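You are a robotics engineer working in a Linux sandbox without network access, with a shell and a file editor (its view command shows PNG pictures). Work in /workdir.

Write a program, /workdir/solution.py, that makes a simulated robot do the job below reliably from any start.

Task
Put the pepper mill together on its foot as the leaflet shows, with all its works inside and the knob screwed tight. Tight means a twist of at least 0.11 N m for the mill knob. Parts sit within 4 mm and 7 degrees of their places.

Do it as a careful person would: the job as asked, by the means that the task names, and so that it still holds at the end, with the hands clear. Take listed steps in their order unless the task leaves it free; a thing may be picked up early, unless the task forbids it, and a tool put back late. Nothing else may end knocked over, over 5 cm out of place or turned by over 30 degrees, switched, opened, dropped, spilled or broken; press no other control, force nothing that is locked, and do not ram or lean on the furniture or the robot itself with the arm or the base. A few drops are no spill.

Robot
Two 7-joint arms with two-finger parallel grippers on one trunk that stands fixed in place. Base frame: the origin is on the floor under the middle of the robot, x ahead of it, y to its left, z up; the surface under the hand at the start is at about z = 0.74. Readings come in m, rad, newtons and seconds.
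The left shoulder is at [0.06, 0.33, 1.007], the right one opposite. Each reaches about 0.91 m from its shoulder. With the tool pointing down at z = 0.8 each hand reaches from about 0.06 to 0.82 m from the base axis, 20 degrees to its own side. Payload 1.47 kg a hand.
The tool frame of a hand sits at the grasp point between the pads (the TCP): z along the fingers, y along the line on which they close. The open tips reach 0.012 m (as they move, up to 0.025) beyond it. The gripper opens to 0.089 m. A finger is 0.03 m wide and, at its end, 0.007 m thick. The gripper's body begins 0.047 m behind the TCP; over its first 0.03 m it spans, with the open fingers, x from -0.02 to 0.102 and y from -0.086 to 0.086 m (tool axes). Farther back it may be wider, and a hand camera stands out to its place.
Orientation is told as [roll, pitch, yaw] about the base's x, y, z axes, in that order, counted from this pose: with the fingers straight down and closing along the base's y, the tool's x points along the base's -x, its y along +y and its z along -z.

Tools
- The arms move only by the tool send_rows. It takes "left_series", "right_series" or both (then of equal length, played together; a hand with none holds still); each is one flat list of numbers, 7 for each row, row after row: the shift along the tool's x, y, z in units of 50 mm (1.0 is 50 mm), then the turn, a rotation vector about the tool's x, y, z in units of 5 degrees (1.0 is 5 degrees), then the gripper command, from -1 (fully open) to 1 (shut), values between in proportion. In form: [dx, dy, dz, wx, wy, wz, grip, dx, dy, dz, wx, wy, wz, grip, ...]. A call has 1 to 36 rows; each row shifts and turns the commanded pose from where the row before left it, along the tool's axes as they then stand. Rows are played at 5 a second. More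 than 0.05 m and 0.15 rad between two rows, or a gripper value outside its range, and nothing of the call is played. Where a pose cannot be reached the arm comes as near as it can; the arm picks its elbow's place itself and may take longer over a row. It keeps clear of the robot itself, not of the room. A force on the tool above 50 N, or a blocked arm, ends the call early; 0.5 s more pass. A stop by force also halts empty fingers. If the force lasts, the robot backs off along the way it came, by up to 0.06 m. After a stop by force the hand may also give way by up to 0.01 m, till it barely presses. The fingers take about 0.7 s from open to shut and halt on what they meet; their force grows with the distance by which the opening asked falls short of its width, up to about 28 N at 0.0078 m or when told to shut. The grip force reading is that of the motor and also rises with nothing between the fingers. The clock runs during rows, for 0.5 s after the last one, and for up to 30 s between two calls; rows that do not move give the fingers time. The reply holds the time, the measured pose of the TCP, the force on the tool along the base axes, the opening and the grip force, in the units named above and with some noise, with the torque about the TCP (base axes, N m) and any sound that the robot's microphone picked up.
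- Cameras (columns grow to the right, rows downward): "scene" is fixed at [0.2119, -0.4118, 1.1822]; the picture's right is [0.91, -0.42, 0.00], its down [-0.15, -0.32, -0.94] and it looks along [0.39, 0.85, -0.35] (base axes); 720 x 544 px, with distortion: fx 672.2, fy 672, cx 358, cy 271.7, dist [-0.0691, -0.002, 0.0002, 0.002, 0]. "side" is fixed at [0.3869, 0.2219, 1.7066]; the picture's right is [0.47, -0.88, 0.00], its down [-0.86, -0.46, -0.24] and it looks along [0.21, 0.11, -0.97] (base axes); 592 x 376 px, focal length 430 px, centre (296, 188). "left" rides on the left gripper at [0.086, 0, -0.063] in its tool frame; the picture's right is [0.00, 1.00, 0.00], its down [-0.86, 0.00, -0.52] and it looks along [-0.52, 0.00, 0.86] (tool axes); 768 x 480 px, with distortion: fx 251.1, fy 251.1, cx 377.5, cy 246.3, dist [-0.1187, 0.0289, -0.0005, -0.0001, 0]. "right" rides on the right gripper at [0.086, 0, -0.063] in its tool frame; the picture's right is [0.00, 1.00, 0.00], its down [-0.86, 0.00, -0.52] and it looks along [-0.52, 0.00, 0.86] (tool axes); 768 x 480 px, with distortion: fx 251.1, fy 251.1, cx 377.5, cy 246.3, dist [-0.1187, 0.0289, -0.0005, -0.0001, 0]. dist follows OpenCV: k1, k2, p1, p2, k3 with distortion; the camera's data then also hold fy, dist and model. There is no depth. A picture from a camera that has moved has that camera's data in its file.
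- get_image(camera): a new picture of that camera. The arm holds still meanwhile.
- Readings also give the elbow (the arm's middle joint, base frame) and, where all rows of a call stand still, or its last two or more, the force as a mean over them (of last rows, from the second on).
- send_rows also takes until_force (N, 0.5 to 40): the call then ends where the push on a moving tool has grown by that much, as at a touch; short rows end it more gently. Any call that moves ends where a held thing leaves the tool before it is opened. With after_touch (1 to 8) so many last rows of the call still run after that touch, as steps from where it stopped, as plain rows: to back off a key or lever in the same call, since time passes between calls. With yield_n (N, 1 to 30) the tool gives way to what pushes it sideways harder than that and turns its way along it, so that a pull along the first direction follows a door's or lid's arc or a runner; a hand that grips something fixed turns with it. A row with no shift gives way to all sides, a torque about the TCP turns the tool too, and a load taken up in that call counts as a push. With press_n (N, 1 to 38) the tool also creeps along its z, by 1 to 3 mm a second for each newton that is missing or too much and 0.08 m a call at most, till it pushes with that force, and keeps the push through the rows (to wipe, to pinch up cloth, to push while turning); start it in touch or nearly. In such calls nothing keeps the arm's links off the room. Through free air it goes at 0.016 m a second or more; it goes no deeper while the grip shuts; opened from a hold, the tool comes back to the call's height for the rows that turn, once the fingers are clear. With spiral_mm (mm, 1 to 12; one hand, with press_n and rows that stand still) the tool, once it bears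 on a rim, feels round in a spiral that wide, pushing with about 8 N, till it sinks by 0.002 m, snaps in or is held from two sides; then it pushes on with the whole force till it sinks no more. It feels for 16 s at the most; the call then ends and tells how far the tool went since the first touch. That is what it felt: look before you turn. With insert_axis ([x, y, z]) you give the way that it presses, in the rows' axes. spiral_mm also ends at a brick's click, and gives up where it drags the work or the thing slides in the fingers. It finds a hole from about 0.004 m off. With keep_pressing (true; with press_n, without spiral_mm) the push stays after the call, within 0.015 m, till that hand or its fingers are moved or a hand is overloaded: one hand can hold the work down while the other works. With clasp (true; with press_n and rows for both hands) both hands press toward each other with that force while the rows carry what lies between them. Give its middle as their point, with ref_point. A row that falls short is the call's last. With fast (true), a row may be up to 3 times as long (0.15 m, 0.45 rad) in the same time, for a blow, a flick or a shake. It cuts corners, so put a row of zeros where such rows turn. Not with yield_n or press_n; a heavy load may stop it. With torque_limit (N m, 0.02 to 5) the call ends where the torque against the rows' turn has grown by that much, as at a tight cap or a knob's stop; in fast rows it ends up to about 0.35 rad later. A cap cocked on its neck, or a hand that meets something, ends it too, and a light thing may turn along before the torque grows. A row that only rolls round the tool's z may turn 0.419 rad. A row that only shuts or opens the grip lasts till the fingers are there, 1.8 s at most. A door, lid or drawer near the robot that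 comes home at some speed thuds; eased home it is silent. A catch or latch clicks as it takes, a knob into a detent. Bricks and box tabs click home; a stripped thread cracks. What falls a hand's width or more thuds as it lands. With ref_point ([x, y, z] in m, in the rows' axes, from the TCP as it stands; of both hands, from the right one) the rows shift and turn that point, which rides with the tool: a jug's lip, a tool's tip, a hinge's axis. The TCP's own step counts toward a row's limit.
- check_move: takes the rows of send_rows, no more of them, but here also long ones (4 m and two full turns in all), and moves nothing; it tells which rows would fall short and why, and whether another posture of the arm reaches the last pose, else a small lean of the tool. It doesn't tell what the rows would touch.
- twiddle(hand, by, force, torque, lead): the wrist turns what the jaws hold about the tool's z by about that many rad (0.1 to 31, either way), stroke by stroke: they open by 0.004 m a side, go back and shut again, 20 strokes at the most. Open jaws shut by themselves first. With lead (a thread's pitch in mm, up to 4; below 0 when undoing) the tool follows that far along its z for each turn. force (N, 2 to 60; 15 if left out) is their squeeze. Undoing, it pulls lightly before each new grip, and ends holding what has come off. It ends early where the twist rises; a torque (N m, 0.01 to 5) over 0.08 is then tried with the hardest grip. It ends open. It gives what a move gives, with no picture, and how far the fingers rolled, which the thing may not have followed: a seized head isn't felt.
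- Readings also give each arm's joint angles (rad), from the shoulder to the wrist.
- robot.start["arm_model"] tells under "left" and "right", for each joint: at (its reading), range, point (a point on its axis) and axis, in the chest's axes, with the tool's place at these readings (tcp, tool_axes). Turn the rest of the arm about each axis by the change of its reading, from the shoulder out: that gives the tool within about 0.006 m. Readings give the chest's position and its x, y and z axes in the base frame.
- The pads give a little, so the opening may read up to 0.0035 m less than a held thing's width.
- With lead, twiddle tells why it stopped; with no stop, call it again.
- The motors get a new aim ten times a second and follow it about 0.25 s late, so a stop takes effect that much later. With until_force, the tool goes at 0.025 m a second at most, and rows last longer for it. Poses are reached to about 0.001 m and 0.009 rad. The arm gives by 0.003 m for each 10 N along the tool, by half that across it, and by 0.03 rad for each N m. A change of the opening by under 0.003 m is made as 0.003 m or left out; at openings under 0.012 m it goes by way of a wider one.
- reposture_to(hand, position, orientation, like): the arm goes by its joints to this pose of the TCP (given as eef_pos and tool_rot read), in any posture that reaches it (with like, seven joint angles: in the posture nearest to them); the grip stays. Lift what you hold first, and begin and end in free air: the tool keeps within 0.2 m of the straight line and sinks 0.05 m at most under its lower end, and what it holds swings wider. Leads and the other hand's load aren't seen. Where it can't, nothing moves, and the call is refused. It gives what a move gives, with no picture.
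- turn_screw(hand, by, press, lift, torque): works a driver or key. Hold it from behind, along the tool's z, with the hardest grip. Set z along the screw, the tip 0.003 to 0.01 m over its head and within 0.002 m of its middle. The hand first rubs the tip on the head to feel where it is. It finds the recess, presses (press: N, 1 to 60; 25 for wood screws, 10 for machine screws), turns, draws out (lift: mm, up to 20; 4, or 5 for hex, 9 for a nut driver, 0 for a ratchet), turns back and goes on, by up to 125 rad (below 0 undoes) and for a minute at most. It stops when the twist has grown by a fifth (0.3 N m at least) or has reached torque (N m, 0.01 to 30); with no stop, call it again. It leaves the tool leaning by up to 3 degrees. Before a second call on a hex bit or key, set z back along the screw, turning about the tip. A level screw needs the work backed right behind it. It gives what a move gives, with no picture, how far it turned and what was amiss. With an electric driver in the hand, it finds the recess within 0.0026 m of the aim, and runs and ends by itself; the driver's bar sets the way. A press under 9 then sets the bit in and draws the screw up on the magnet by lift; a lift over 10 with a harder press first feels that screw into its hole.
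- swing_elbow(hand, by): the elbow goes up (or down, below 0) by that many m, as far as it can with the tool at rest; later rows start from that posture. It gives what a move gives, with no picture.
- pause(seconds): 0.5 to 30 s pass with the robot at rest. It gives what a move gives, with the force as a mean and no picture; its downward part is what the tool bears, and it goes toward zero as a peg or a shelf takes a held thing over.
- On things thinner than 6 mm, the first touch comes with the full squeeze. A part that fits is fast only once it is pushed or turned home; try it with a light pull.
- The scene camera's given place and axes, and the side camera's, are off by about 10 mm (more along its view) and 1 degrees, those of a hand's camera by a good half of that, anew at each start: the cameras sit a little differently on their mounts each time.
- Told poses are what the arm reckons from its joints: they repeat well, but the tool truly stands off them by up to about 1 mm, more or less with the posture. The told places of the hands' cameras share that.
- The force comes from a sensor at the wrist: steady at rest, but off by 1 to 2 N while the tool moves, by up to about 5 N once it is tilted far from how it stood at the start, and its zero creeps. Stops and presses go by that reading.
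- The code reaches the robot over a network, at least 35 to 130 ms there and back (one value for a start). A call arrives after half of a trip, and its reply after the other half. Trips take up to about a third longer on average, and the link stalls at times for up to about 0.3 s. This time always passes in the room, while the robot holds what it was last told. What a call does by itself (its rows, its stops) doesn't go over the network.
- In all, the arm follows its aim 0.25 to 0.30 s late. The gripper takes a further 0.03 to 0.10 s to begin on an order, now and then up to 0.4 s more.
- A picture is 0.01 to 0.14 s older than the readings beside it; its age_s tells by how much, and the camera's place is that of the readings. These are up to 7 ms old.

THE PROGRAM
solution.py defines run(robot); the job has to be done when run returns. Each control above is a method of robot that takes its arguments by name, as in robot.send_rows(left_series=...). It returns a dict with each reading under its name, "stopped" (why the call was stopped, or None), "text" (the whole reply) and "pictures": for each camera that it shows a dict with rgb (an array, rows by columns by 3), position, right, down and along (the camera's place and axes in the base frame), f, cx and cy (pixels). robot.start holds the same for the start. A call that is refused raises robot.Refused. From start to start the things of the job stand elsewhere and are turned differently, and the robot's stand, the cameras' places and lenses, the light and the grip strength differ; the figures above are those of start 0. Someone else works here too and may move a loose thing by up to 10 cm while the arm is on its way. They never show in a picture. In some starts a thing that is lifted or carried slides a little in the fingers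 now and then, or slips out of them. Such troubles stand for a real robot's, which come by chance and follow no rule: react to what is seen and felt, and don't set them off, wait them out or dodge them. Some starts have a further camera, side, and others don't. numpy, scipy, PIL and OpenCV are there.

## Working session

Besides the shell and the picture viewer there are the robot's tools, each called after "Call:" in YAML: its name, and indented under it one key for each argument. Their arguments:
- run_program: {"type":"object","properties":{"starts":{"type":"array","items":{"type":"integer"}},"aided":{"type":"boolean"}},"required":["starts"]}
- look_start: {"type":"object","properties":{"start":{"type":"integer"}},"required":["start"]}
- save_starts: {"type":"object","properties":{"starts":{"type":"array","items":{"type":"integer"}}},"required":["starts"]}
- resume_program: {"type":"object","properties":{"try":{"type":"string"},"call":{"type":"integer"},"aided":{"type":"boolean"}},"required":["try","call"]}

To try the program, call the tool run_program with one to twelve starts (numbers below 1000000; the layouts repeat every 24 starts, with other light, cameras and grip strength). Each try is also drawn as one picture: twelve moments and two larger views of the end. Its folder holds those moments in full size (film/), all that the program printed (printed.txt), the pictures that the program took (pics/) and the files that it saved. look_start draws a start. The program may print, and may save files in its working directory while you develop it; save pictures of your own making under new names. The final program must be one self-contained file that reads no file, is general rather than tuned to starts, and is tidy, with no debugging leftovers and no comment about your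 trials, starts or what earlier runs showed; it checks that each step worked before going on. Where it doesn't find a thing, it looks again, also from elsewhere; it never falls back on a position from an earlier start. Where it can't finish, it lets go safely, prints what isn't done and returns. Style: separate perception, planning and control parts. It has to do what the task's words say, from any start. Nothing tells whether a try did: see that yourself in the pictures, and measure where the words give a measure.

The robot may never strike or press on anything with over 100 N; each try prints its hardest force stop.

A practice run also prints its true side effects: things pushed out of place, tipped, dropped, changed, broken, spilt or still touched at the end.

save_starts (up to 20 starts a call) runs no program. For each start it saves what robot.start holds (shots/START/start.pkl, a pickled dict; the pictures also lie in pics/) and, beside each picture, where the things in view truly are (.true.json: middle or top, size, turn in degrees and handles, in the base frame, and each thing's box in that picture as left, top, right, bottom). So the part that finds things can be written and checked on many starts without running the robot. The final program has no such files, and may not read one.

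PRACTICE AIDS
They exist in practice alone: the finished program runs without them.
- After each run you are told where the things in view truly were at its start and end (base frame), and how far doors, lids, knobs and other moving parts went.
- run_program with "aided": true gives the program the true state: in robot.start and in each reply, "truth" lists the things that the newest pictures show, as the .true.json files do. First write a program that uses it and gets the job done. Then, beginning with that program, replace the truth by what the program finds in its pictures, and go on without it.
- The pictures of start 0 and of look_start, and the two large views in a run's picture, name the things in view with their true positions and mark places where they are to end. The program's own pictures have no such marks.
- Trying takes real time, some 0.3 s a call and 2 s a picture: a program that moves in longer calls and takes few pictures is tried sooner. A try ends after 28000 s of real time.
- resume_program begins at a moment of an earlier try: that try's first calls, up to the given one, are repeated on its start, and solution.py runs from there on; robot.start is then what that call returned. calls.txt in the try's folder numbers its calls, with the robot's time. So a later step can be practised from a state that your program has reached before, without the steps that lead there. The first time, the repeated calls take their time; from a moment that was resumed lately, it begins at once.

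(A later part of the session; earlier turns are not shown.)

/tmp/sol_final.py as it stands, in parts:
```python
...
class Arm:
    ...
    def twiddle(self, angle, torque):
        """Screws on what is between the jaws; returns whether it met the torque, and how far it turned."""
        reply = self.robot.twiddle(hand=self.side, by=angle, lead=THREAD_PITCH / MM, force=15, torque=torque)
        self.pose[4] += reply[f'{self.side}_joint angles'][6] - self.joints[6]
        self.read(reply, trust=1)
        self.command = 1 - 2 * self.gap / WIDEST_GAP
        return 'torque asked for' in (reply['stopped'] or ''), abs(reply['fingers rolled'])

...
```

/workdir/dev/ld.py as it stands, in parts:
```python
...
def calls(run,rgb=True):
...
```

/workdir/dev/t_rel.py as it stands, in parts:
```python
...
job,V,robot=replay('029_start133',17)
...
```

```bash
cd /workdir; cat > solution.py <<'E'
import numpy as np
def run(robot):
    def show(r):
        print(round(r['t'],1), 'pos', np.round(np.array(r['left_eef_pos'])*1e3,1), 'F', np.round(r['left_contact_force'],1), 'T', np.round(r['left_wrist_torque'],3), 'gap', r['left_finger_gap'],
              '| R pos', np.round(np.array(r['right_eef_pos'])*1e3,1), 'F', np.round(r['right_contact_force'],1), 'T', np.round(r['right_wrist_torque'],3), 'gap', r['right_finger_gap'], r['right_gripper_force'])
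        print('   ', r.get('stopped'), r.get('fingers rolled'), [ (t['name'], t['centre'], t.get('turn')) for t in r.get('truth') or [] if t['name'] in ('mill knob','mill foot')])
    show(robot.start)
    for i in range(7):
        r = robot.twiddle(hand='left', by=31, lead=1.0, force=15, torque=0.15)
        show(r)
        if i in (0,2): print(r['text'])
        r = robot.get_image(camera='left')
        print('   ', [ {k:v for k,v in t.items() if k not in('box','handles')} for t in r.get('truth') or [] if t['name'] in ('mill knob','mill foot')])
E
```

```text
(no output)
```

Call:
resume_program:
  try: "031_start209"
  call: 336
  aided: true

```text
start 209: the program ran to its end; ended at 997 s after 14 calls; force stops 0; side effects: mill foot is still touched; mill band is still touched; picture: runs/032_start209/film.png
truly, at the start (base frame, m): mill foot middle [0.614, 0.149, 0.827], turned 174.0 degrees; ring burr middle [0.701, 0.261, 0.749], turned 81.0 degrees; mill spring middle [0.541, 0.254, 0.748], turned -37.0 degrees; shaft guide middle [0.582, 0.023, 0.744], turned -108.0 degrees; maple band middle [0.616, 0.232, 0.746], turned -80.0 degrees; mill barrel middle [0.727, 0.137, 0.775], turned -168.0 degrees; mill collar middle [0.638, 0.54, 0.748], turned 38.0 degrees; drive disc middle [0.81, 0.036, 0.744], turned -21.0 degrees; mill head middle [0.727, 0.353, 0.759], turned 49.0 degrees; brass spacer middle [0.604, 0.073, 0.744], turned -87.0 degrees; mill knob middle [0.605, 0.397, 0.75], turned -78.0 degrees; cork collar middle [0.58, -0.118, 0.744], turned -90.0 degrees; clamp knob middle [0.555, -0.21, 0.749], turned -90.0 degrees; clamp knob middle [0.555, -0.276, 0.749], turned -90.0 degrees; rim pad middle [0.73, -0.128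, 0.744], turned -90.0 degrees; tea light holder middle [0.61, 0.667, 0.749], turned -90.0 degrees
truly, at the end (base frame, m): mill foot middle [0.533, 0.194, 0.828], turned 151.0 degrees; ring burr middle [0.533, 0.194, 0.769], turned 63.0 degrees; mill spring middle [0.532, 0.195, 0.782], turned -61.0 degrees; shaft guide middle [0.533, 0.195, 0.795], turned -146.0 degrees; maple band middle [0.533, 0.194, 0.776], turned -123.0 degrees; mill barrel middle [0.533, 0.196, 0.817], turned 147.0 degrees; mill collar middle [0.533, 0.196, 0.854], turned -13.0 degrees; drive disc middle [0.533, 0.195, 0.866], turned 32.0 degrees; mill head middle [0.534, 0.195, 0.881], turned 25.0 degrees; brass spacer middle [0.533, 0.195, 0.904], turned -124.0 degrees; mill knob middle [0.533, 0.194, 0.918], turned -81.0 degrees; cork collar middle [0.58, -0.118, 0.744], turned -90.0 degrees; pepper mill leaflet middle [0.883, 0.292, 0.887], turned -90.0 degrees; rim pad middle [0.73, -0.128, 0.744], turned -90.0 degrees; clamp knob middle [0.555, -0.21, 0.749], turned -90.0 degrees
truly, parts that move: gift box inner wall turns from 90 (shut) to 0 (open) degrees: 0 at the start, 0 to 0 on the way, 0 at the end; gift box wall top turns from 90 (shut) to 0 (open) degrees: -0 at the start, -0 to -0 on the way, -0 at the end; gift box front wall turns from 90 (shut) to 0 (open) degrees: -0 at the start, -0 to -0 on the way, -0 at the end
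ize': [0.022, 0.022, 0.02], 'yaw': -72.0, 'tilt': 0, 'foot_top_z': [0.908, 0.927]}]
888.7 pos [532.5 193.7 934.9] F [-0.4  0.2  0.2] T [-0.04 -0.05  0.01] gap 0.0333 | R pos [532.2 181.  767.8] F [-0.5 -0.3 -0.4] T [ 0.03 -0.11 -0.05] gap 0.0576 19.5
    the twist at the wrist rose to the torque asked for 0.017 [('mill foot', [0.533, 0.194, 0.828], None), ('mill knob', [0.533, 0.194, 0.918], None)]
    [{'name': 'mill foot', 'centre': [0.533, 0.194, 0.828], 'size': [0.058, 0.058, 0.175], 'yaw': 152.0, 'tilt': 0, 'foot_top_z': [0.74, 0.915]}, {'name': 'mill knob', 'centre': [0.533, 0.194, 0.918], 'size': [0.022, 0.022, 0.02], 'yaw': -72.0, 'tilt': 0, 'foot_top_z': [0.908, 0.927]}]
915.4 pos [532.7 193.7 934.6] F [-0.4  0.4  0.1] T [-0.09 -0.06  0.  ] gap 0.0336 | R pos [532.1 181.  767.8] F [-0.8 -0.5 -0.7] T [ 0.08 -0.11 -0.05] gap 0.0576 19.4
    the twist at the wrist rose to the torque asked for 3.473 [('mill foot', [0.533, 0.194, 0.828], None), ('mill knob', [0.533, 0.194, 0.918], None)]
    [{'name': 'mill foot', 'centre': [0.533, 0.194, 0.828], 'size': [0.058, 0.058, 0.175], 'yaw': 152.0, 'tilt': 0, 'foot_top_z': [0.74, 0.915]}, {'name': 'mill knob', 'centre': [0.533, 0.194, 0.918], 'size': [0.022, 0.022, 0.02], 'yaw': -76.0, 'tilt': 0, 'foot_top_z': [0.908, 0.927]}]
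970.0 pos [534.7 194.3 933.6] F [-0.6  0.2  0. ] T [-0.04 -0.09  0.01] gap 0.0328 | R pos [532.2 181.  767.8] F [-0.2 -0.2 -0.1] T [-0.01 -0.1  -0.05] gap 0.0576 19.9
    the twist at the wrist rose to the torque asked for 7.61 [('mill foot', [0.533, 0.194, 0.828], None), ('mill knob', [0.533, 0.194, 0.918], None)]
    [{'name': 'mill foot', 'centre': [0.533, 0.194, 0.828], 'size': [0.058, 0.058, 0.175], 'yaw': 151.0, 'tilt': 0, 'foot_top_z': [0.74, 0.915]}, {'name': 'mill knob', 'centre': [0.533, 0.194, 0.918], 'size': [0.022, 0.022, 0.02], 'yaw': -80.0, 'tilt': 0, 'foot_top_z': [0.908, 0.927]}]
997.1 pos [534.8 195.5 933.1] F [-0.4 -0.1 -0.4] T [ 0.   -0.06  0.01] gap 0.0339 | R pos [532.2 181.1 767.7] F [0.  0.3 0.2] T [-0.02 -0.07  0.01] gap 0.0576 19.9
    the twist at the wrist rose to the torque asked for 4.171 [('mill foot', [0.533, 0.194, 0.828], None), ('mill knob', [0.533, 0.194, 0.918], None)]
    [{'name': 'mill foot', 'centre': [0.533, 0.194, 0.828], 'size': [0.058, 0.058, 0.175], 'yaw': 151.0, 'tilt': 0, 'foot_top_z': [0.74, 0.915]}, {'name': 'mill knob', 'centre': [0.533, 0.194, 0.918], 'size': [0.022, 0.022, 0.02], 'yaw': -81.0, 'tilt': 0, 'foot_top_z': [0.908, 0.927]}]
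```

```bash
cd /workdir; cp /tmp/sol_final.py solution.py; cut -c1-420 runs/032_start209/printed.txt | sed -e "s/'size': \[[^]]*\], //g" -e "s/'foot_top_z': \[[^]]*\]//g" | head -70
```

```text
730.1 pos [533.3 194.4 940.2] F [0.  0.3 0.1] T [-0.06 -0.02  0.01] gap 0.0381 | R pos [532.  181.3 768.2] F [-0.8 -0.6 -0.7] T [ 0.1  -0.03 -0.04] gap 0.0576 20.0
    None None [('mill foot', [0.532, 0.195, 0.827], None), ('mill knob', [0.532, 0.195, 0.923], None)]
790.8 pos [532.7 194.7 937.1] F [0.1 0.5 0.2] T [-0.09  0.01  0.01] gap 0.0339 | R pos [532.  181.3 768. ] F [-0.3  0.   2.6] T [ 0.1  -0.03 -0.04] gap 0.0576 19.9
    None 17.104 [('mill foot', [0.532, 0.195, 0.827], None), ('mill knob', [0.532, 0.195, 0.92], None)]
t: 790.8
left_eef_pos: [0.5327, 0.1947, 0.9371]
left_tool_rot: [0.0, 0.002, 0.152]
left_contact_force: [0.1, 0.5, 0.2]
left_mean force: [0.0, 0.26, 0.1]
left_wrist_torque: [-0.09, 0.01, 0.01]
left_finger_gap: 0.0339
left_gripper_force: 0.1
left_joint angles: [0.031, 0.106, 0.255, 2.005, -0.03, 1.035, -2.69]
left_elbow: [0.1411, 0.3139, 1.2931]
right_eef_pos: [0.532, 0.1813, 0.768]
right_tool_rot: [0.002, 1.187, -1.656]
right_contact_force: [-0.3, 0.0, 2.6]
right_mean force: [-0.53, -0.33, 2.73]
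right_wrist_torque: [0.1, -0.03, -0.04]
right_finger_gap: 0.0576
right_gripper_force: 19.9
right_joint angles: [0.237, 0.962, 0.536, 1.642, 1.745, 0.546, -2.649]
right_elbow: [0.312, -0.2409, 1.1369]
chest position: [-0.0001, 0.0, 1.0069]
chest axes: [[1.0, 0.0, 0.0001], [0.0, 1.0, 0.0], [-0.0001, 0.0, 1.0]]
fingers rolled: 17.104
strokes: 6
    [{'name': 'mill foot', 'centre': [0.532, 0.195, 0.827], 'yaw': 152.0, 'tilt': 0, }, {'name': 'mill knob', 'centre': [0.532, 0.195, 0.92], 'yaw': 98.0, 'tilt': 0, }]
858.0 pos [532.7 193.5 935. ] F [-0.1  0.3  0.2] T [-0.05 -0.03  0.  ] gap 0.0339 | R pos [532.1 181.  767.9] F [-0.4 -0.6  2.8] T [ 0.06 -0.07 -0.03] gap 0.0576 19.9
    the twist at the wrist rose to the torque asked for 15.324 [('mill foot', [0.533, 0.194, 0.827], None), ('mill knob', [0.533, 0.194, 0.918], None)]
    [{'name': 'mill foot', 'centre': [0.533, 0.194, 0.827], 'yaw': 152.0, 'tilt': 0, }, {'name': 'mill knob', 'centre': [0.533, 0.194, 0.918], 'yaw': -68.0, 'tilt': 0, }]
877.1 pos [532.6 193.5 934.9] F [-0.2  0.5  0. ] T [-0.08 -0.03  0.01] gap 0.0328 | R pos [532.2 181.  767.8] F [-0.6 -0.1 -0.3] T [ 0.   -0.11 -0.05] gap 0.0576 19.7
    the twist at the wrist rose to the torque asked for 0.017 [('mill foot', [0.533, 0.194, 0.827], None), ('mill knob', [0.533, 0.194, 0.918], None)]
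t: 877.1
left_eef_pos: [0.5326, 0.1935, 0.9349]
left_tool_rot: [-0.005, 0.004, -2.698]
left_contact_force: [-0.2, 0.5, 0.0]
left_mean force: [-0.24, 0.51, 0.05]
left_wrist_torque: [-0.08, -0.03, 0.01]
left_finger_gap: 0.0328
left_gripper_force: 0.0
left_joint angles: [0.18, 0.106, 0.106, 2.009, -0.021, 1.028, 0.742]
left_elbow: [0.141, 0.31, 1.2929]
right_eef_pos: [0.5322, 0.181, 0.7678]
right_tool_rot: [0.008, 1.183, -1.649]
right_contact_force: [-0.6, -0.1, -0.3]
right_mean force: [-0.48, -0.09, -0.25]
right_wrist_torque: [0.0, -0.11, -0.05]
right_finger_gap: 0.0576
right_gripper_force: 19.7
right_joint angles: [0.239, 0.962, 0.534, 1.644, 1.745, 0.545, -2.651]
right_elbow: [0.312, -0.241, 1.1379]
chest position: [0.0, 0.0, 1.0069]
chest axes: [[1.0, 0.0, 0.0], [0.0, 1.0, 0.0], [0.0, 0.0, 1.0]]
fingers rolled: 0.017
strokes: 2
stopped: the twist at the wrist rose to the torque asked for
    [{'name': 'mill foot', 'centre': [0.533, 0.194, 0.827], 'yaw': 152.0, 'tilt': 0, }, {'name': 'mill knob', 'centre': [0.533, 0.194, 0.918], 'yaw': -72.0, 'tilt': 0, }]
888.7 pos [532.5 193.7 934.9] F [-0.4  0.2  0.2] T [-0.04 -0.05  0.01] gap 0.0333 | R pos [532.2 181.  767.8] F [-0.5 -0.3 -0.4] T [ 0.03 -0.11 -0.05] gap 0.0576 19.5
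    the twist at the wrist rose to the torque asked for 0.017 [('mill foot', [0.533, 0.194, 0.828], None), ('mill knob', [0.533, 0.194, 0.918], None)]
    [{'name': 'mill foot', 'centre': [0.533, 0.194, 0.828], 'yaw': 152.0, 'tilt': 0, }, {'name': 'mill knob', 'centre': [0.533, 0.194, 0.918], 'yaw': -72.0, 'tilt': 0, }]
915.4 pos [532.7 193.7 934.6] F [-0.4  0.4  0.1] T [-0.09 -0.06  0.  ] gap 0.0336 | R pos [532.1 181.  767.8] F [-0.8 -0.5 -0.7] T [ 0.08 -0.11 -0.05] gap 0.0576 19.4
    the twist at the wrist rose to the torque asked for 3.473 [('mill foot', [0.533, 0.194, 0.828], None), ('mill knob', [0.533, 0.194, 0.918], None)]
    [{'name': 'mill foot', 'centre': [0.533, 0.194, 0.828], 'yaw': 152.0, 'tilt': 0, }, {'name': 'mill knob', 'centre': [0.533, 0.194, 0.918], 'yaw': -76.0, 'tilt': 0, }]
970.0 pos [534.7 194.3 933.6] F [-0.6  0.2  0. ] T [-0.04 -0.09  0.01] gap 0.0328 | R pos [532.2 181.  767.8] F [-0.2 -0.2 -0.1] T [-0.01 -0.1  -0.05] gap 0.0576 19.9
    the twist at the wrist rose to the torque asked for 7.61 [('mill foot', [0.533, 0.194, 0.828], None), ('mill knob', [0.533, 0.194, 0.918], None)]
    [{'name': 'mill foot', 'centre': [0.533, 0.194, 0.828], 'yaw': 151.0, 'tilt': 0, }, {'name': 'mill knob', 'centre': [0.533, 0.194, 0.918], 'yaw': -80.0, 'tilt': 0, }]
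997.1 pos [534.8 195.5 933.1] F [-0.4 -0.1 -0.4] T [ 0.   -0.06  0.01] gap 0.0339 | R pos [532.2 181.1 767.7] F [0.  0.3 0.2] T [-0.02 -0.07  0.01] gap 0.0576 19.9
    the twist at the wrist rose to the torque asked for 4.171 [('mill foot', [0.533, 0.194, 0.828], None), ('mill knob', [0.533, 0.194, 0.918], None)]
    [{'name': 'mill foot', 'centre': [0.533, 0.194, 0.828], 'yaw': 151.0, 'tilt': 0, }, {'name': 'mill knob', 'centre': [0.533, 0.194, 0.918], 'yaw': -81.0, 'tilt': 0, }]
```

```bash
cd /workdir; cat > solution.py <<'E'
import numpy as np
def run(robot):
    f = open('out.txt', 'w')
    for torque in (0.09, 0.09, 0.09, 0.11, 0.11, 0.13, 0.13, 0.13, 0.14, 0.15, 0.15, 0.2, 0.3):
        r = robot.twiddle(hand='left', by=31, lead=1.0, force=15, torque=torque)
        g = robot.get_image(camera='left')
        print(torque, round(r['t'],1), np.round(np.array(r['left_eef_pos'])*1e3,1), r.get('stopped'), r.get('fingers rolled'), r.get('strokes'),
              [(t['name'], t['centre'][2], t['yaw']) for t in g['truth'] if t['name'] in ('mill knob','mill foot')],
              [l for l in r['text'].split('\n') if 'sound' in l or 'heard' in l], file=f, flush=True)
E
```

```text
(no output)
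```

Call:
resume_program:
  try: "031_start209"
  call: 336
  aided: true

```text
start 209: the program ran to its end; ended at 1115 s after 26 calls; force stops 0; side effects: mill foot is still touched; picture: runs/033_start209/film.png
truly, at the start (base frame, m): mill foot middle [0.614, 0.149, 0.827], turned 174.0 degrees; ring burr middle [0.701, 0.261, 0.749], turned 81.0 degrees; mill spring middle [0.541, 0.254, 0.748], turned -37.0 degrees; shaft guide middle [0.582, 0.023, 0.744], turned -108.0 degrees; maple band middle [0.616, 0.232, 0.746], turned -80.0 degrees; mill barrel middle [0.727, 0.137, 0.775], turned -168.0 degrees; mill collar middle [0.638, 0.54, 0.748], turned 38.0 degrees; drive disc middle [0.81, 0.036, 0.744], turned -21.0 degrees; mill head middle [0.727, 0.353, 0.759], turned 49.0 degrees; brass spacer middle [0.604, 0.073, 0.744], turned -87.0 degrees; mill knob middle [0.605, 0.397, 0.75], turned -78.0 degrees; cork collar middle [0.58, -0.118, 0.744], turned -90.0 degrees; clamp knob middle [0.555, -0.21, 0.749], turned -90.0 degrees; clamp knob middle [0.555, -0.276, 0.749], turned -90.0 degrees; rim pad middle [0.73, -0.128, 0.744], turned -90.0 degrees; tea light holder middle [0.61, 0.667, 0.749], turned -90.0 degrees
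truly, at the end (base frame, m): mill foot middle [0.533, 0.194, 0.827], turned 151.0 degrees; maple band middle [0.533, 0.194, 0.776], turned -124.0 degrees; mill barrel middle [0.533, 0.196, 0.817], turned 146.0 degrees; mill collar middle [0.533, 0.196, 0.854], turned -14.0 degrees; mill head middle [0.533, 0.195, 0.881], turned 25.0 degrees; brass spacer middle [0.533, 0.195, 0.904], turned -124.0 degrees; mill knob middle [0.533, 0.194, 0.918], turned -114.0 degrees; cork collar middle [0.58, -0.118, 0.744], turned -90.0 degrees; pepper mill leaflet middle [0.883, 0.292, 0.887], turned -90.0 degrees; rim pad middle [0.73, -0.128, 0.744], turned -90.0 degrees; clamp knob middle [0.555, -0.21, 0.749], turned -90.0 degrees
```

```bash
cd /workdir; cp /tmp/sol_final.py solution.py; cat runs/033_start209/out.txt; python3 - <<'E'
import glob, pickle
for d in sorted(glob.glob('/workdir/runs/0[23]*_start*/calls.pkl')):
    f=open(d,'rb'); out=[]; force=None
    try:
        while True:
            name,kw,r=pickle.load(f)
            if name=='twiddle' and isinstance(r,dict):
                out.append(('T' if 'torque asked' in (r['stopped'] or '') else (r['stopped'] or '-')[:30], round(r['fingers rolled'],1), round(r['left_eef_pos'][2]*1e3,1))); force=r['right_gripper_force']
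    except EOFError: pass
    if out: print(d.split('/')[3], force, out)
E
```

```text
0.09 790.8 [532.7 194.7 937.1] None 17.104 6 [('mill foot', 0.827, 152.0), ('mill knob', 0.92, 98.0)] []
0.09 856.9 [532.9 193.3 935.9] the twist at the wrist rose to the torque asked for 14.8 7 [('mill foot', 0.827, 152.0), ('mill knob', 0.918, -55.0)] []
0.09 867.9 [532.7 193.  936. ] the twist at the wrist rose to the torque asked for 0.017 2 [('mill foot', 0.827, 152.0), ('mill knob', 0.918, -57.0)] []
0.11 879.6 [532.5 193.2 936. ] the twist at the wrist rose to the torque asked for 0.017 2 [('mill foot', 0.827, 152.0), ('mill knob', 0.918, -64.0)] []
0.11 891.1 [532.5 193.8 936.1] the twist at the wrist rose to the torque asked for 0.017 2 [('mill foot', 0.827, 152.0), ('mill knob', 0.918, -67.0)] []
0.13 902.8 [532.1 193.7 935.7] the twist at the wrist rose to the torque asked for 0.017 2 [('mill foot', 0.827, 152.0), ('mill knob', 0.918, -69.0)] []
0.13 913.7 [531.9 193.6 935.3] the twist at the wrist rose to the torque asked for 0.017 2 [('mill foot', 0.827, 152.0), ('mill knob', 0.918, -69.0)] []
0.13 927.7 [532.2 194.1 935. ] the twist at the wrist rose to the torque asked for 0.436 2 [('mill foot', 0.827, 152.0), ('mill knob', 0.918, -66.0)] []
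0.14 939.1 [531.7 194.1 935.1] the twist at the wrist rose to the torque asked for 0.017 2 [('mill foot', 0.827, 152.0), ('mill knob', 0.918, -71.0)] []
0.15 979.5 [531.8 193.8 934. ] the twist at the wrist rose to the torque asked for 5.864 4 [('mill foot', 0.828, 151.0), ('mill knob', 0.918, -77.0)] []
0.15 1018.7 [533.  194.5 933.6] the twist at the wrist rose to the torque asked for 4.835 4 [('mill foot', 0.828, 151.0), ('mill knob', 0.918, -79.0)] []
0.2 1079.0 [533.8 195.8 931.8] None 14.661 6 [('mill foot', 0.827, 151.0), ('mill knob', 0.918, -84.0)] []
0.3 1114.7 [533.8 195.7 931.5] it turns too hard, or the strokes slip, at about 0.17 N m 3.63 4 [('mill foot', 0.827, 151.0), ('mill knob', 0.918, -114.0)] []
020_start100 26.7 [('-', 17.1, 941.8), ('T', 16.8, 939.0)]
020_start101 27.3 [('-', 17.1, 939.4), ('-', 18.9, 936.6), ('T', 0.8, 936.9)]
020_start102 27.7 [('-', 17.1, 940.4), ('T', 15.7, 939.2)]
020_start103 27.5 [('-', 17.6, 939.5), ('T', 15.0, 939.1)]
020_start104 28.3 [('-', 20.2, 941.1), ('T', 11.7, 939.8)]
021_start106 27.9 [('-', 17.1, 939.0), ('T', 14.8, 937.2), ('T', 0.0, 937.4)]
025_start114 27.6 [('-', 17.1, 938.5), ('T', 14.8, 935.3), ('T', 0.0, 935.3)]
025_start115 26.9 [('-', 20.2, 936.9), ('T', 11.7, 934.8), ('T', 0.2, 934.7)]
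025_start116 26.9 [('-', 20.2, 939.1), ('T', 11.7, 937.0), ('T', 0.0, 937.2)]
025_start117 27.4 [('-', 20.2, 937.6), ('T', 11.7, 936.1), ('T', 0.0, 936.1)]
025_start118 27.5 [('-', 17.3, 940.2), ('T', 14.8, 938.5), ('T', 0.0, 938.7)]
025_start119 28.1 [('-', 20.2, 936.4), ('T', 11.7, 934.3), ('T', 0.0, 934.3)]
025_start120 27.3 [('-', 17.1, 940.4), ('T', 14.8, 939.6), ('T', 0.0, 939.7)]
025_start121 27.9 [('-', 20.2, 936.8), ('T', 11.7, 936.1), ('T', 0.0, 936.1)]
029_start122 26.6 [('-', 17.1, 941.2), ('T', 14.8, 940.5), ('T', 0.0, 940.5)]
029_start123 28.5 [('-', 17.1, 941.1), ('T', 14.8, 939.1), ('T', 0.0, 939.1)]
029_start124 23.0 [('-', 17.1, 939.1), ('T', 16.1, 937.2), ('T', 0.0, 937.4)]
029_start125 22.0 [('-', 17.1, 938.3), ('T', 14.8, 935.1), ('T', 0.3, 935.1)]
029_start126 18.9 [('-', 17.1, 942.4), ('-', 15.7, 940.6), ('T', 9.8, 940.6), ('T', 0.0, 940.8)]
029_start127 28.4 [('-', 17.5, 939.0), ('T', 14.8, 935.8), ('T', 0.0, 935.7)]
029_start128 27.5 [('-', 17.1, 939.5), ('T', 14.8, 937.0), ('T', 0.1, 937.2)]
029_start129 27.3 [('-', 20.2, 939.3), ('T', 11.9, 937.5), ('T', 0.0, 937.6)]
029_start130 28.4 [('-', 20.2, 938.2), ('T', 12.6, 937.1), ('T', 0.0, 937.4)]
029_start131 20.5 [('-', 17.1, 941.2), ('T', 14.9, 939.4), ('T', 0.3, 939.5)]
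029_start132 28.4 [('-', 17.1, 939.1), ('T', 15.7, 937.4), ('T', 0.0, 937.4)]
030_start134 27.6 [('-', 20.2, 939.3), ('T', 11.7, 937.9), ('T', 0.0, 938.0)]
030_start135 27.8 [('-', 20.2, 937.8), ('T', 11.7, 935.8), ('T', 0.0, 935.9)]
030_start136 26.9 [('-', 20.2, 941.6), ('T', 11.7, 938.8), ('T', 0.0, 939.0)]
030_start137 27.1 [('-', 20.2, 939.3), ('T', 12.8, 938.1), ('T', 0.0, 938.6)]
030_start138 28.4 [('-', 20.2, 939.3), ('T', 11.7, 937.5), ('T', 0.0, 937.6)]
030_start139 27.1 [('-', 17.1, 941.7), ('T', 14.8, 939.6), ('T', 0.0, 939.7)]
030_start140 27.4 [('-', 17.1, 941.0), ('T', 14.8, 939.9), ('T', 0.0, 940.0)]
030_start141 21.5 [('-', 20.2, 938.9), ('T', 11.7, 937.3), ('T', 0.3, 937.3)]
030_start142 28.1 [('-', 20.2, 939.5), ('T', 11.9, 937.2), ('T', 0.0, 937.3)]
030_start143 25.6 [('-', 20.2, 940.8), ('T', 11.7, 939.8), ('T', 0.1, 939.9)]
030_start144 27.4 [('-', 20.2, 938.2), ('T', 11.7, 936.7), ('T', 0.0, 936.7)]
030_start157 27.3 [('-', 20.2, 940.7), ('T', 11.7, 939.6), ('T', 0.0, 939.8)]
```

```bash
cd /workdir; grep -n twiddle runs/029_start126/calls.txt runs/031_start208/calls.txt; cat > solution.py <<'E'
import numpy as np
def run(robot):
    f = open('out.txt', 'w')
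    def go(by, torque):
        r = robot.twiddle(hand='left', by=by, lead=1.0, force=15, torque=torque)
        g = robot.get_image(camera='left')
        print(by, torque, round(r['t'],1), np.round(np.array(r['left_eef_pos'])*1e3,1), r.get('stopped'), r.get('fingers rolled'), r.get('strokes'), r['left_finger_gap'],
              [(t['name'], t['centre'][2], t['yaw']) for t in g['truth'] if t['name'] in ('mill knob','mill foot')], r['right_gripper_force'], file=f, flush=True)
        return 'torque asked' in (r['stopped'] or ''), abs(r['fingers rolled'])
    was = False
    for _ in range(6):
        tight, rolled = go(31, 0.13)
        if tight and was and rolled < 1.5: break
        was = tight
    go(1.0, 0.15); go(1.0, 0.15); go(1.0, 0.17); go(1.0, 0.2)
E
```

```text
runs/029_start126/calls.txt:323:323 738.3 s twiddle
runs/029_start126/calls.txt:324:324 807.9 s twiddle
runs/029_start126/calls.txt:325:325 887.6 s twiddle
runs/029_start126/calls.txt:326:326 899.2 s twiddle
runs/031_start208/calls.txt:277:277 664.4 s twiddle
runs/031_start208/calls.txt:278:278 730.1 s twiddle
runs/031_start208/calls.txt:279:279 741.4 s twiddle
```

Call:
resume_program:
  try: "031_start209"
  call: 336
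  aided: true

```text
start 209: the program ran to its end; ended at 924 s after 14 calls; force stops 0; side effects: mill foot is still touched; picture: runs/034_start209/film.png
truly, at the start (base frame, m): mill foot middle [0.614, 0.149, 0.827], turned 174.0 degrees; ring burr middle [0.701, 0.261, 0.749], turned 81.0 degrees; mill spring middle [0.541, 0.254, 0.748], turned -37.0 degrees; shaft guide middle [0.582, 0.023, 0.744], turned -108.0 degrees; maple band middle [0.616, 0.232, 0.746], turned -80.0 degrees; mill barrel middle [0.727, 0.137, 0.775], turned -168.0 degrees; mill collar middle [0.638, 0.54, 0.748], turned 38.0 degrees; drive disc middle [0.81, 0.036, 0.744], turned -21.0 degrees; mill head middle [0.727, 0.353, 0.759], turned 49.0 degrees; brass spacer middle [0.604, 0.073, 0.744], turned -87.0 degrees; mill knob middle [0.605, 0.397, 0.75], turned -78.0 degrees; cork collar middle [0.58, -0.118, 0.744], turned -90.0 degrees; clamp knob middle [0.555, -0.21, 0.749], turned -90.0 degrees; clamp knob middle [0.555, -0.276, 0.749], turned -90.0 degrees; rim pad middle [0.73, -0.128, 0.744], turned -90.0 degrees; tea light holder middle [0.61, 0.667, 0.749], turned -90.0 degrees
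truly, at the end (base frame, m): mill foot middle [0.532, 0.194, 0.827], turned 152.0 degrees; maple band middle [0.533, 0.194, 0.776], turned -122.0 degrees; mill barrel middle [0.533, 0.196, 0.817], turned 148.0 degrees; mill collar middle [0.533, 0.196, 0.854], turned -12.0 degrees; drive disc middle [0.533, 0.194, 0.866], turned 33.0 degrees; mill head middle [0.533, 0.195, 0.881], turned 26.0 degrees; brass spacer middle [0.533, 0.195, 0.904], turned -123.0 degrees; mill knob middle [0.532, 0.194, 0.918], turned -74.0 degrees; cork collar middle [0.58, -0.118, 0.744], turned -90.0 degrees; pepper mill leaflet middle [0.883, 0.292, 0.887], turned -90.0 degrees; rim pad middle [0.73, -0.128, 0.744], turned -90.0 degrees; clamp knob middle [0.555, -0.21, 0.749], turned -90.0 degrees
```

Call:
resume_program:
  try: "031_start208"
  call: 276
  aided: true

```text
start 208: the program ran to its end; ended at 795 s after 14 calls; force stops 0; side effects: mill foot is still touched; mill band is still touched; picture: runs/035_start208/film.png
truly, at the start (base frame, m): mill foot middle [0.604, 0.383, 0.827], turned -170.0 degrees; ring burr middle [0.51, 0.137, 0.749], turned 131.0 degrees; mill spring middle [0.643, 0.1, 0.748], turned 14.0 degrees; shaft guide middle [0.678, 0.272, 0.744], turned 66.0 degrees; maple band middle [0.577, 0.262, 0.746], turned 69.0 degrees; mill barrel middle [0.691, 0.179, 0.775], turned -140.0 degrees; mill collar middle [0.562, 0.564, 0.748], turned 144.0 degrees; drive disc middle [0.638, -0.025, 0.744], turned -103.0 degrees; mill head middle [0.705, 0.49, 0.759], turned -44.0 degrees; brass spacer middle [0.72, 0.078, 0.744], turned 122.0 degrees; mill knob middle [0.626, 0.529, 0.75], turned -166.0 degrees;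 cork collar middle [0.58, -0.118, 0.744], turned -90.0 degrees; clamp knob middle [0.555, -0.21, 0.749], turned -90.0 degrees; tea light holder middle [0.61, 0.667, 0.749], turned -90.0 degrees; rim pad middle [0.73, -0.128, 0.744], turned -90.0 degrees; clamp knob middle [0.555, -0.276, 0.749], turned -90.0 degrees
truly, at the end (base frame, m): mill foot middle [0.565, 0.179, 0.827], turned 133.0 degrees; ring burr middle [0.565, 0.179, 0.769], turned 133.0 degrees; mill spring middle [0.564, 0.179, 0.782], turned -7.0 degrees; shaft guide middle [0.566, 0.179, 0.794], turned 8.0 degrees; maple band middle [0.565, 0.178, 0.776], turned 76.0 degrees; mill barrel middle [0.566, 0.18, 0.817], turned 173.0 degrees; mill collar middle [0.566, 0.18, 0.854], turned 89.0 degrees; drive disc middle [0.566, 0.179, 0.866], turned -172.0 degrees; mill head middle [0.565, 0.179, 0.881], turned -89.0 degrees; brass spacer middle [0.565, 0.179, 0.904], turned 52.0 degrees; mill knob middle [0.565, 0.179, 0.918], turned 155.0 degrees; cork collar middle [0.58, -0.118, 0.744], turned -90.0 degrees; rim pad middle [0.73, -0.128, 0.744], turned -90.0 degrees; pepper mill leaflet middle [0.871, 0.321, 0.887], turned -91.0 degrees
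truly, parts that move: gift box inner wall turns from 90 (shut) to 0 (open) degrees: 0 at the start, 0 to 0 on the way, 0 at the end; gift box wall top turns from 90 (shut) to 0 (open) degrees: -0 at the start, -0 to -0 on the way, -0 at the end; gift box left front ear turns from 90 (shut) to 0 (open) degrees: -0 at the start, -0 to -0 on the way, -0 at the end; gift box front wall turns from 90 (shut) to 0 (open) degrees: -0 at the start, -0 to -0 on the way, -0 at the end
```

```bash
cd /workdir; cat runs/034_start209/out.txt; echo; cat runs/035_start208/out.txt
```

```text
31 0.13 790.8 [532.7 194.7 937.1] None 17.104 6 0.0339 [('mill foot', 0.827, 152.0), ('mill knob', 0.92, 98.0)] 19.9
31 0.13 856.8 [533.4 194.  935.5] the twist at the wrist rose to the torque asked for 14.8 7 0.0333 [('mill foot', 0.827, 152.0), ('mill knob', 0.918, -66.0)] 19.9
31 0.13 868.1 [533.1 194.  935.3] the twist at the wrist rose to the torque asked for 0.017 2 0.0333 [('mill foot', 0.827, 152.0), ('mill knob', 0.918, -68.0)] 19.9
1.0 0.15 884.3 [532.8 193.8 934.8] None 0.995 2 0.0336 [('mill foot', 0.827, 152.0), ('mill knob', 0.918, -72.0)] 19.8
1.0 0.15 902.5 [532.8 193.4 934.7] the twist at the wrist rose to the torque asked for 0.262 2 0.0328 [('mill foot', 0.827, 152.0), ('mill knob', 0.918, -72.0)] 19.6
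1.0 0.17 910.0 [533.1 193.7 934.6] None 0.995 1 0.0333 [('mill foot', 0.827, 152.0), ('mill knob', 0.918, -73.0)] 19.9
1.0 0.2 923.7 [533.  194.5 934.4] None 0.995 1 0.0333 [('mill foot', 0.827, 152.0), ('mill knob', 0.918, -74.0)] 20.3

31 0.13 664.4 [564.6 178.8 940.3] None 17.279 7 0.0328 [('mill foot', 0.827, 134.0), ('mill knob', 0.92, -32.0)] 26.9
31 0.13 738.2 [564.2 178.7 938.6] the twist at the wrist rose to the torque asked for 14.853 8 0.0328 [('mill foot', 0.827, 134.0), ('mill knob', 0.918, 163.0)] 27.2
31 0.13 749.7 [564.1 178.3 938.8] the twist at the wrist rose to the torque asked for 0.035 2 0.0328 [('mill foot', 0.827, 134.0), ('mill knob', 0.918, 158.0)] 27.1
1.0 0.15 761.0 [564.1 178.3 939. ] the twist at the wrist rose to the torque asked for 0.017 2 0.0328 [('mill foot', 0.827, 134.0), ('mill knob', 0.918, 157.0)] 26.8
1.0 0.15 772.1 [564.5 178.4 939.1] the twist at the wrist rose to the torque asked for 0.035 2 0.0328 [('mill foot', 0.827, 134.0), ('mill knob', 0.918, 157.0)] 27.3
1.0 0.17 783.5 [564.5 178.6 939.4] the twist at the wrist rose to the torque asked for 0.017 2 0.0328 [('mill foot', 0.827, 133.0), ('mill knob', 0.918, 156.0)] 27.0
1.0 0.2 794.7 [564.6 178.7 939.5] the twist at the wrist rose to the torque asked for 0.017 2 0.0331 [('mill foot', 0.827, 133.0), ('mill knob', 0.918, 155.0)] 26.7
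```

```bash
cd /workdir; cat > solution.py <<'E'
import numpy as np
def run(robot):
    f = open('out.txt', 'w')
    def log(tag, r):
        T = {t['name']: t for t in r['truth']}
        k, ft = T.get('mill knob', {}), T.get('mill foot', {})
        print(tag, round(r['t'],1), 'hand', round(np.degrees(r['left_tool_rot'][2]),1), 'Tz', r['left_wrist_torque'][2], 'R Tz', r['right_wrist_torque'][2], 'Fz', r['left_contact_force'][2],
              'knob', k.get('yaw'), 'foot', ft.get('yaw'), r.get('stopped'), r.get('fingers rolled'), 'q7', r['left_joint angles'][6], file=f, flush=True)
    log('img', robot.get_image(camera='left'))
    log('tw', robot.twiddle(hand='left', by=13.7, lead=1.0, force=15, torque=0.08))
    r = robot.get_image(camera='left'); log('img', r)
    if r['left_joint angles'][6] > 0.5:
        log('back', robot.send_rows(left_series=[0,0,0,0,0,-1.5,0.25]*16+[0,0,0,0,0,0,0.25]*3))
    log('shut', robot.send_rows(left_series=[0,0,0,0,0,0,1]))
    log('rest', robot.send_rows(left_series=[0,0,0,0,0,0,1]*3))
    for i in range(26):
        log('step', robot.send_rows(left_series=[0,0,0.00007,0,0,0.25,1]*4+[0,0,0,0,0,0,1]*2))
    log('img', robot.get_image(camera='left'))
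    for i in range(14):
        log('undo', robot.send_rows(left_series=[0,0,0,0,0,-0.15,1]*4+[0,0,0,0,0,0,1]*2))
    log('img', robot.get_image(camera='left'))
E
```

```text
(no output)
```

Call:
resume_program:
  try: "031_start208"
  call: 277
  aided: true

```text
start 208: the program crashed; ended at 664 s after 1 calls; force stops 0; side effects: mill foot is still touched; mill band is still touched; picture: runs/036_start208/film.png
truly, at the start (base frame, m): mill foot middle [0.604, 0.383, 0.827], turned -170.0 degrees; ring burr middle [0.51, 0.137, 0.749], turned 131.0 degrees; mill spring middle [0.643, 0.1, 0.748], turned 14.0 degrees; shaft guide middle [0.678, 0.272, 0.744], turned 66.0 degrees; maple band middle [0.577, 0.262, 0.746], turned 69.0 degrees; mill barrel middle [0.691, 0.179, 0.775], turned -140.0 degrees; mill collar middle [0.562, 0.564, 0.748], turned 144.0 degrees; drive disc middle [0.638, -0.025, 0.744], turned -103.0 degrees; mill head middle [0.705, 0.49, 0.759], turned -44.0 degrees; brass spacer middle [0.72, 0.078, 0.744], turned 122.0 degrees; mill knob middle [0.626, 0.529, 0.75], turned -166.0 degrees; cork collar middle [0.58, -0.118, 0.744], turned -90.0 degrees; clamp knob middle [0.555, -0.21, 0.749], turned -90.0 degrees; tea light holder middle [0.61, 0.667, 0.749], turned -90.0 degrees; rim pad middle [0.73, -0.128, 0.744], turned -90.0 degrees; clamp knob middle [0.555, -0.276, 0.749], turned -90.0 degrees
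truly, at the end (base frame, m): mill foot middle [0.565, 0.178, 0.827], turned 134.0 degrees; maple band middle [0.565, 0.178, 0.776], turned 77.0 degrees; mill barrel middle [0.566, 0.179, 0.817], turned 174.0 degrees; mill collar middle [0.566, 0.18, 0.854], turned 90.0 degrees; mill head middle [0.565, 0.179, 0.881], turned -88.0 degrees; brass spacer middle [0.565, 0.179, 0.904], turned 53.0 degrees; mill knob middle [0.565, 0.178, 0.92], turned -32.0 degrees; cork collar middle [0.58, -0.118, 0.744], turned -90.0 degrees; rim pad middle [0.73, -0.128, 0.744], turned -90.0 degrees; pepper mill leaflet middle [0.871, 0.321, 0.887], turned -91.0 degrees; clamp knob middle [0.555, -0.21, 0.749], turned -90.0 degrees; clamp knob middle [0.555, -0.276, 0.749], turned -90.0 degrees
Traceback (most recent call last):
  File "solution.py", line 9, in run
    log('img', robot.get_image(camera='left'))
    ~~~^^^^^^^^^^^^^^^^^^^^^^^^^^^^^^^^^^^^^^^
  File "solution.py", line 7, in log
    print(tag, round(r['t'],1), 'hand', round(np.degrees(r['left_tool_rot'][2]),1), 'Tz', r['left_wrist_torque'][2], 'R Tz', r['right_wrist_torque'][2], 'Fz', r['left_contact_force'][2],
                     ~^^^^^
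KeyError: 't'
```

```bash
cd /workdir; cp /tmp/sol_final.py solution.py; cat runs/036_start208/out.txt
```

```text
(no output)
```

```bash
cd /workdir; cat > solution.py <<'E'
import numpy as np
def run(robot):
    f = open('out.txt', 'w')
    def log(tag, r):
        T = {t['name']: t for t in r.get('truth') or []}
        k, ft = T.get('mill knob', {}), T.get('mill foot', {})
        if 'left_tool_rot' not in r:
            print(tag, 'knob', k.get('yaw'), 'foot', ft.get('yaw'), file=f, flush=True); return r
        print(tag, round(r['t'],1), 'hand', round(np.degrees(r['left_tool_rot'][2]),1), 'Tz', r['left_wrist_torque'][2], 'R Tz', r['right_wrist_torque'][2], 'Fz', r['left_contact_force'][2],
              'knob', k.get('yaw'), 'foot', ft.get('yaw'), r.get('stopped'), r.get('fingers rolled'), 'q7', r['left_joint angles'][6], file=f, flush=True)
        return r
    log('img', robot.get_image(camera='left'))
    r = log('tw', robot.twiddle(hand='left', by=13.7, lead=1.0, force=15, torque=0.08))
    log('img', robot.get_image(camera='left'))
    if r['left_joint angles'][6] < -0.3:
        log('back', robot.send_rows(left_series=[0,0,0,0,0,-1.5,0.25]*20+[0,0,0,0,0,0,0.25]*3))
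    log('shut', robot.send_rows(left_series=[0,0,0,0,0,0,1]))
    log('rest', robot.send_rows(left_series=[0,0,0,0,0,0,1]*3))
    for i in range(24):
        log('step', robot.send_rows(left_series=[0,0,0.00007,0,0,0.25,1]*4+[0,0,0,0,0,0,1]*2))
    log('img', robot.get_image(camera='left'))
    for i in range(14):
        log('undo', robot.send_rows(left_series=[0,0,0,0,0,-0.15,1]*4+[0,0,0,0,0,0,1]*2))
    log('img', robot.get_image(camera='left'))
E
```

```text
(no output)
```

Call:
resume_program:
  try: "031_start208"
  call: 277
  aided: true

```text
start 208: the program ran to its end; ended at 798 s after 46 calls; force stops 0; side effects: mill foot is still touched; mill band is still touched; mill knob is still touched; picture: runs/037_start208/film.png
truly, at the start (base frame, m): mill foot middle [0.604, 0.383, 0.827], turned -170.0 degrees; ring burr middle [0.51, 0.137, 0.749], turned 131.0 degrees; mill spring middle [0.643, 0.1, 0.748], turned 14.0 degrees; shaft guide middle [0.678, 0.272, 0.744], turned 66.0 degrees; maple band middle [0.577, 0.262, 0.746], turned 69.0 degrees; mill barrel middle [0.691, 0.179, 0.775], turned -140.0 degrees; mill collar middle [0.562, 0.564, 0.748], turned 144.0 degrees; drive disc middle [0.638, -0.025, 0.744], turned -103.0 degrees; mill head middle [0.705, 0.49, 0.759], turned -44.0 degrees; brass spacer middle [0.72, 0.078, 0.744], turned 122.0 degrees; mill knob middle [0.626, 0.529, 0.75], turned -166.0 degrees; cork collar middle [0.58, -0.118, 0.744], turned -90.0 degrees; clamp knob middle [0.555, -0.21, 0.749], turned -90.0 degrees; tea light holder middle [0.61, 0.667, 0.749], turned -90.0 degrees; rim pad middle [0.73, -0.128, 0.744], turned -90.0 degrees; clamp knob middle [0.555, -0.276, 0.749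], turned -90.0 degrees
truly, at the end (base frame, m): mill foot middle [0.565, 0.178, 0.827], turned 134.0 degrees; maple band middle [0.565, 0.178, 0.776], turned 76.0 degrees; mill barrel middle [0.566, 0.179, 0.817], turned 173.0 degrees; mill collar middle [0.566, 0.18, 0.854], turned 89.0 degrees; mill head middle [0.565, 0.179, 0.881], turned -89.0 degrees; brass spacer middle [0.565, 0.178, 0.904], turned 52.0 degrees; mill knob middle [0.565, 0.178, 0.918], turned -170.0 degrees; cork collar middle [0.58, -0.118, 0.744], turned -90.0 degrees; rim pad middle [0.73, -0.128, 0.744], turned -90.0 degrees; pepper mill leaflet middle [0.871, 0.321, 0.887], turned -91.0 degrees; clamp knob middle [0.555, -0.21, 0.749], turned -90.0 degrees; clamp knob middle [0.555, -0.276, 0.749], turned -90.0 degrees
```

```bash
cd /workdir; cp /tmp/sol_final.py solution.py; cat runs/037_start208/out.txt
```

```text
img knob -32.0 foot 134.0
tw 720.6 hand 113.1 Tz 0.02 R Tz 0.25 Fz -0.2 knob -97.0 foot 134.0 None 13.701 q7 -0.826
img knob -97.0 foot 134.0
back 726.0 hand -96.7 Tz 0.02 R Tz 0.3 Fz 0.1 knob -97.0 foot 134.0 None None q7 1.763
shut 727.0 hand -96.7 Tz 0.03 R Tz 0.28 Fz -0.1 knob -97.0 foot 134.0 None None q7 1.763
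rest 728.2 hand -96.7 Tz 0.03 R Tz 0.28 Fz -0.1 knob -97.0 foot 134.0 None None q7 1.763
step 730.0 hand -101.6 Tz 0.03 R Tz 0.35 Fz -0.1 knob -102.0 foot 134.0 None None q7 1.679
step 731.9 hand -106.8 Tz 0.0 R Tz 0.33 Fz -0.1 knob -107.0 foot 134.0 None None q7 1.588
step 733.7 hand -111.8 Tz 0.0 R Tz 0.33 Fz 0.2 knob -112.0 foot 134.0 None None q7 1.501
step 735.6 hand -116.7 Tz 0.0 R Tz 0.28 Fz -0.1 knob -117.0 foot 134.0 None None q7 1.417
step 737.4 hand -121.6 Tz 0.02 R Tz 0.26 Fz -0.1 knob -122.0 foot 134.0 None None q7 1.332
step 739.3 hand -126.7 Tz 0.02 R Tz 0.31 Fz 0.1 knob -127.0 foot 134.0 None None q7 1.244
step 741.1 hand -131.5 Tz 0.03 R Tz 0.27 Fz 0.3 knob -132.0 foot 134.0 None None q7 1.159
step 742.9 hand -136.6 Tz 0.04 R Tz 0.26 Fz 0.2 knob -137.0 foot 133.0 None None q7 1.072
step 744.7 hand -141.6 Tz 0.04 R Tz 0.28 Fz 0.1 knob -142.0 foot 133.0 None None q7 0.984
step 746.5 hand -146.8 Tz 0.05 R Tz 0.26 Fz 0.3 knob -147.0 foot 133.0 None None q7 0.899
step 748.4 hand -151.8 Tz 0.04 R Tz 0.28 Fz 0.0 knob -152.0 foot 133.0 None None q7 0.813
step 750.3 hand -156.6 Tz 0.06 R Tz 0.23 Fz -0.1 knob -157.0 foot 133.0 None None q7 0.73
step 752.1 hand -161.6 Tz 0.06 R Tz 0.26 Fz -0.1 knob -162.0 foot 133.0 None None q7 0.642
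step 754.0 hand -166.6 Tz 0.02 R Tz 0.31 Fz 0.2 knob -167.0 foot 133.0 None None q7 0.553
step 755.8 hand -171.7 Tz 0.09 R Tz 0.2 Fz 0.1 knob -171.0 foot 133.0 None None q7 0.469
step 757.6 hand -176.5 Tz 0.07 R Tz 0.2 Fz 0.1 knob -176.0 foot 133.0 None None q7 0.387
step 759.4 hand 178.3 Tz 0.09 R Tz 0.25 Fz 0.0 knob 179.0 foot 133.0 None None q7 0.295
step 761.2 hand 173.5 Tz 0.11 R Tz 0.2 Fz -0.3 knob 175.0 foot 133.0 None None q7 0.213
step 763.1 hand 168.3 Tz 0.09 R Tz 0.23 Fz -0.1 knob 175.0 foot 133.0 None None q7 0.129
step 764.9 hand 163.5 Tz 0.11 R Tz 0.2 Fz 0.4 knob 172.0 foot 133.0 None None q7 0.045
step 766.8 hand 158.6 Tz 0.12 R Tz 0.18 Fz 0.0 knob 168.0 foot 133.0 None None q7 -0.042
step 768.6 hand 153.3 Tz 0.15 R Tz 0.18 Fz -0.1 knob 165.0 foot 133.0 None None q7 -0.133
step 770.4 hand 148.4 Tz 0.15 R Tz 0.16 Fz -0.2 knob 161.0 foot 133.0 None None q7 -0.218
step 772.2 hand 143.4 Tz 0.18 R Tz 0.16 Fz 0.0 knob 158.0 foot 133.0 None None q7 -0.302
img knob 158.0 foot 133.0
undo 774.1 hand 146.0 Tz -0.06 R Tz 0.42 Fz 0.0 knob 159.0 foot 134.0 None None q7 -0.258
undo 776.0 hand 148.8 Tz -0.08 R Tz 0.45 Fz 0.1 knob 159.0 foot 134.0 None None q7 -0.211
undo 777.8 hand 151.9 Tz -0.09 R Tz 0.47 Fz 0.2 knob 160.0 foot 134.0 None None q7 -0.157
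undo 779.6 hand 154.7 Tz -0.1 R Tz 0.48 Fz 0.2 knob 161.0 foot 134.0 None None q7 -0.11
undo 781.4 hand 158.0 Tz -0.09 R Tz 0.47 Fz 0.0 knob 164.0 foot 134.0 None None q7 -0.054
undo 783.2 hand 160.8 Tz -0.11 R Tz 0.45 Fz 0.2 knob 166.0 foot 134.0 None None q7 0.0
undo 785.1 hand 164.0 Tz -0.07 R Tz 0.42 Fz 0.2 knob 169.0 foot 134.0 None None q7 0.054
undo 786.9 hand 167.1 Tz -0.07 R Tz 0.41 Fz 0.2 knob 172.0 foot 134.0 None None q7 0.105
undo 788.7 hand 169.9 Tz -0.06 R Tz 0.42 Fz 0.1 knob 175.0 foot 134.0 None None q7 0.154
undo 790.5 hand 173.0 Tz -0.05 R Tz 0.41 Fz 0.2 knob 178.0 foot 134.0 None None q7 0.208
undo 792.3 hand 176.0 Tz -0.03 R Tz 0.38 Fz 0.2 knob -179.0 foot 134.0 None None q7 0.258
undo 794.1 hand 178.8 Tz -0.04 R Tz 0.41 Fz 0.4 knob -176.0 foot 134.0 None None q7 0.307
undo 796.0 hand -178.1 Tz -0.02 R Tz 0.39 Fz 0.3 knob -173.0 foot 134.0 None None q7 0.36
undo 797.8 hand -174.9 Tz -0.01 R Tz 0.33 Fz -0.4 knob -170.0 foot 134.0 None None q7 0.417
img knob -170.0 foot 134.0
```

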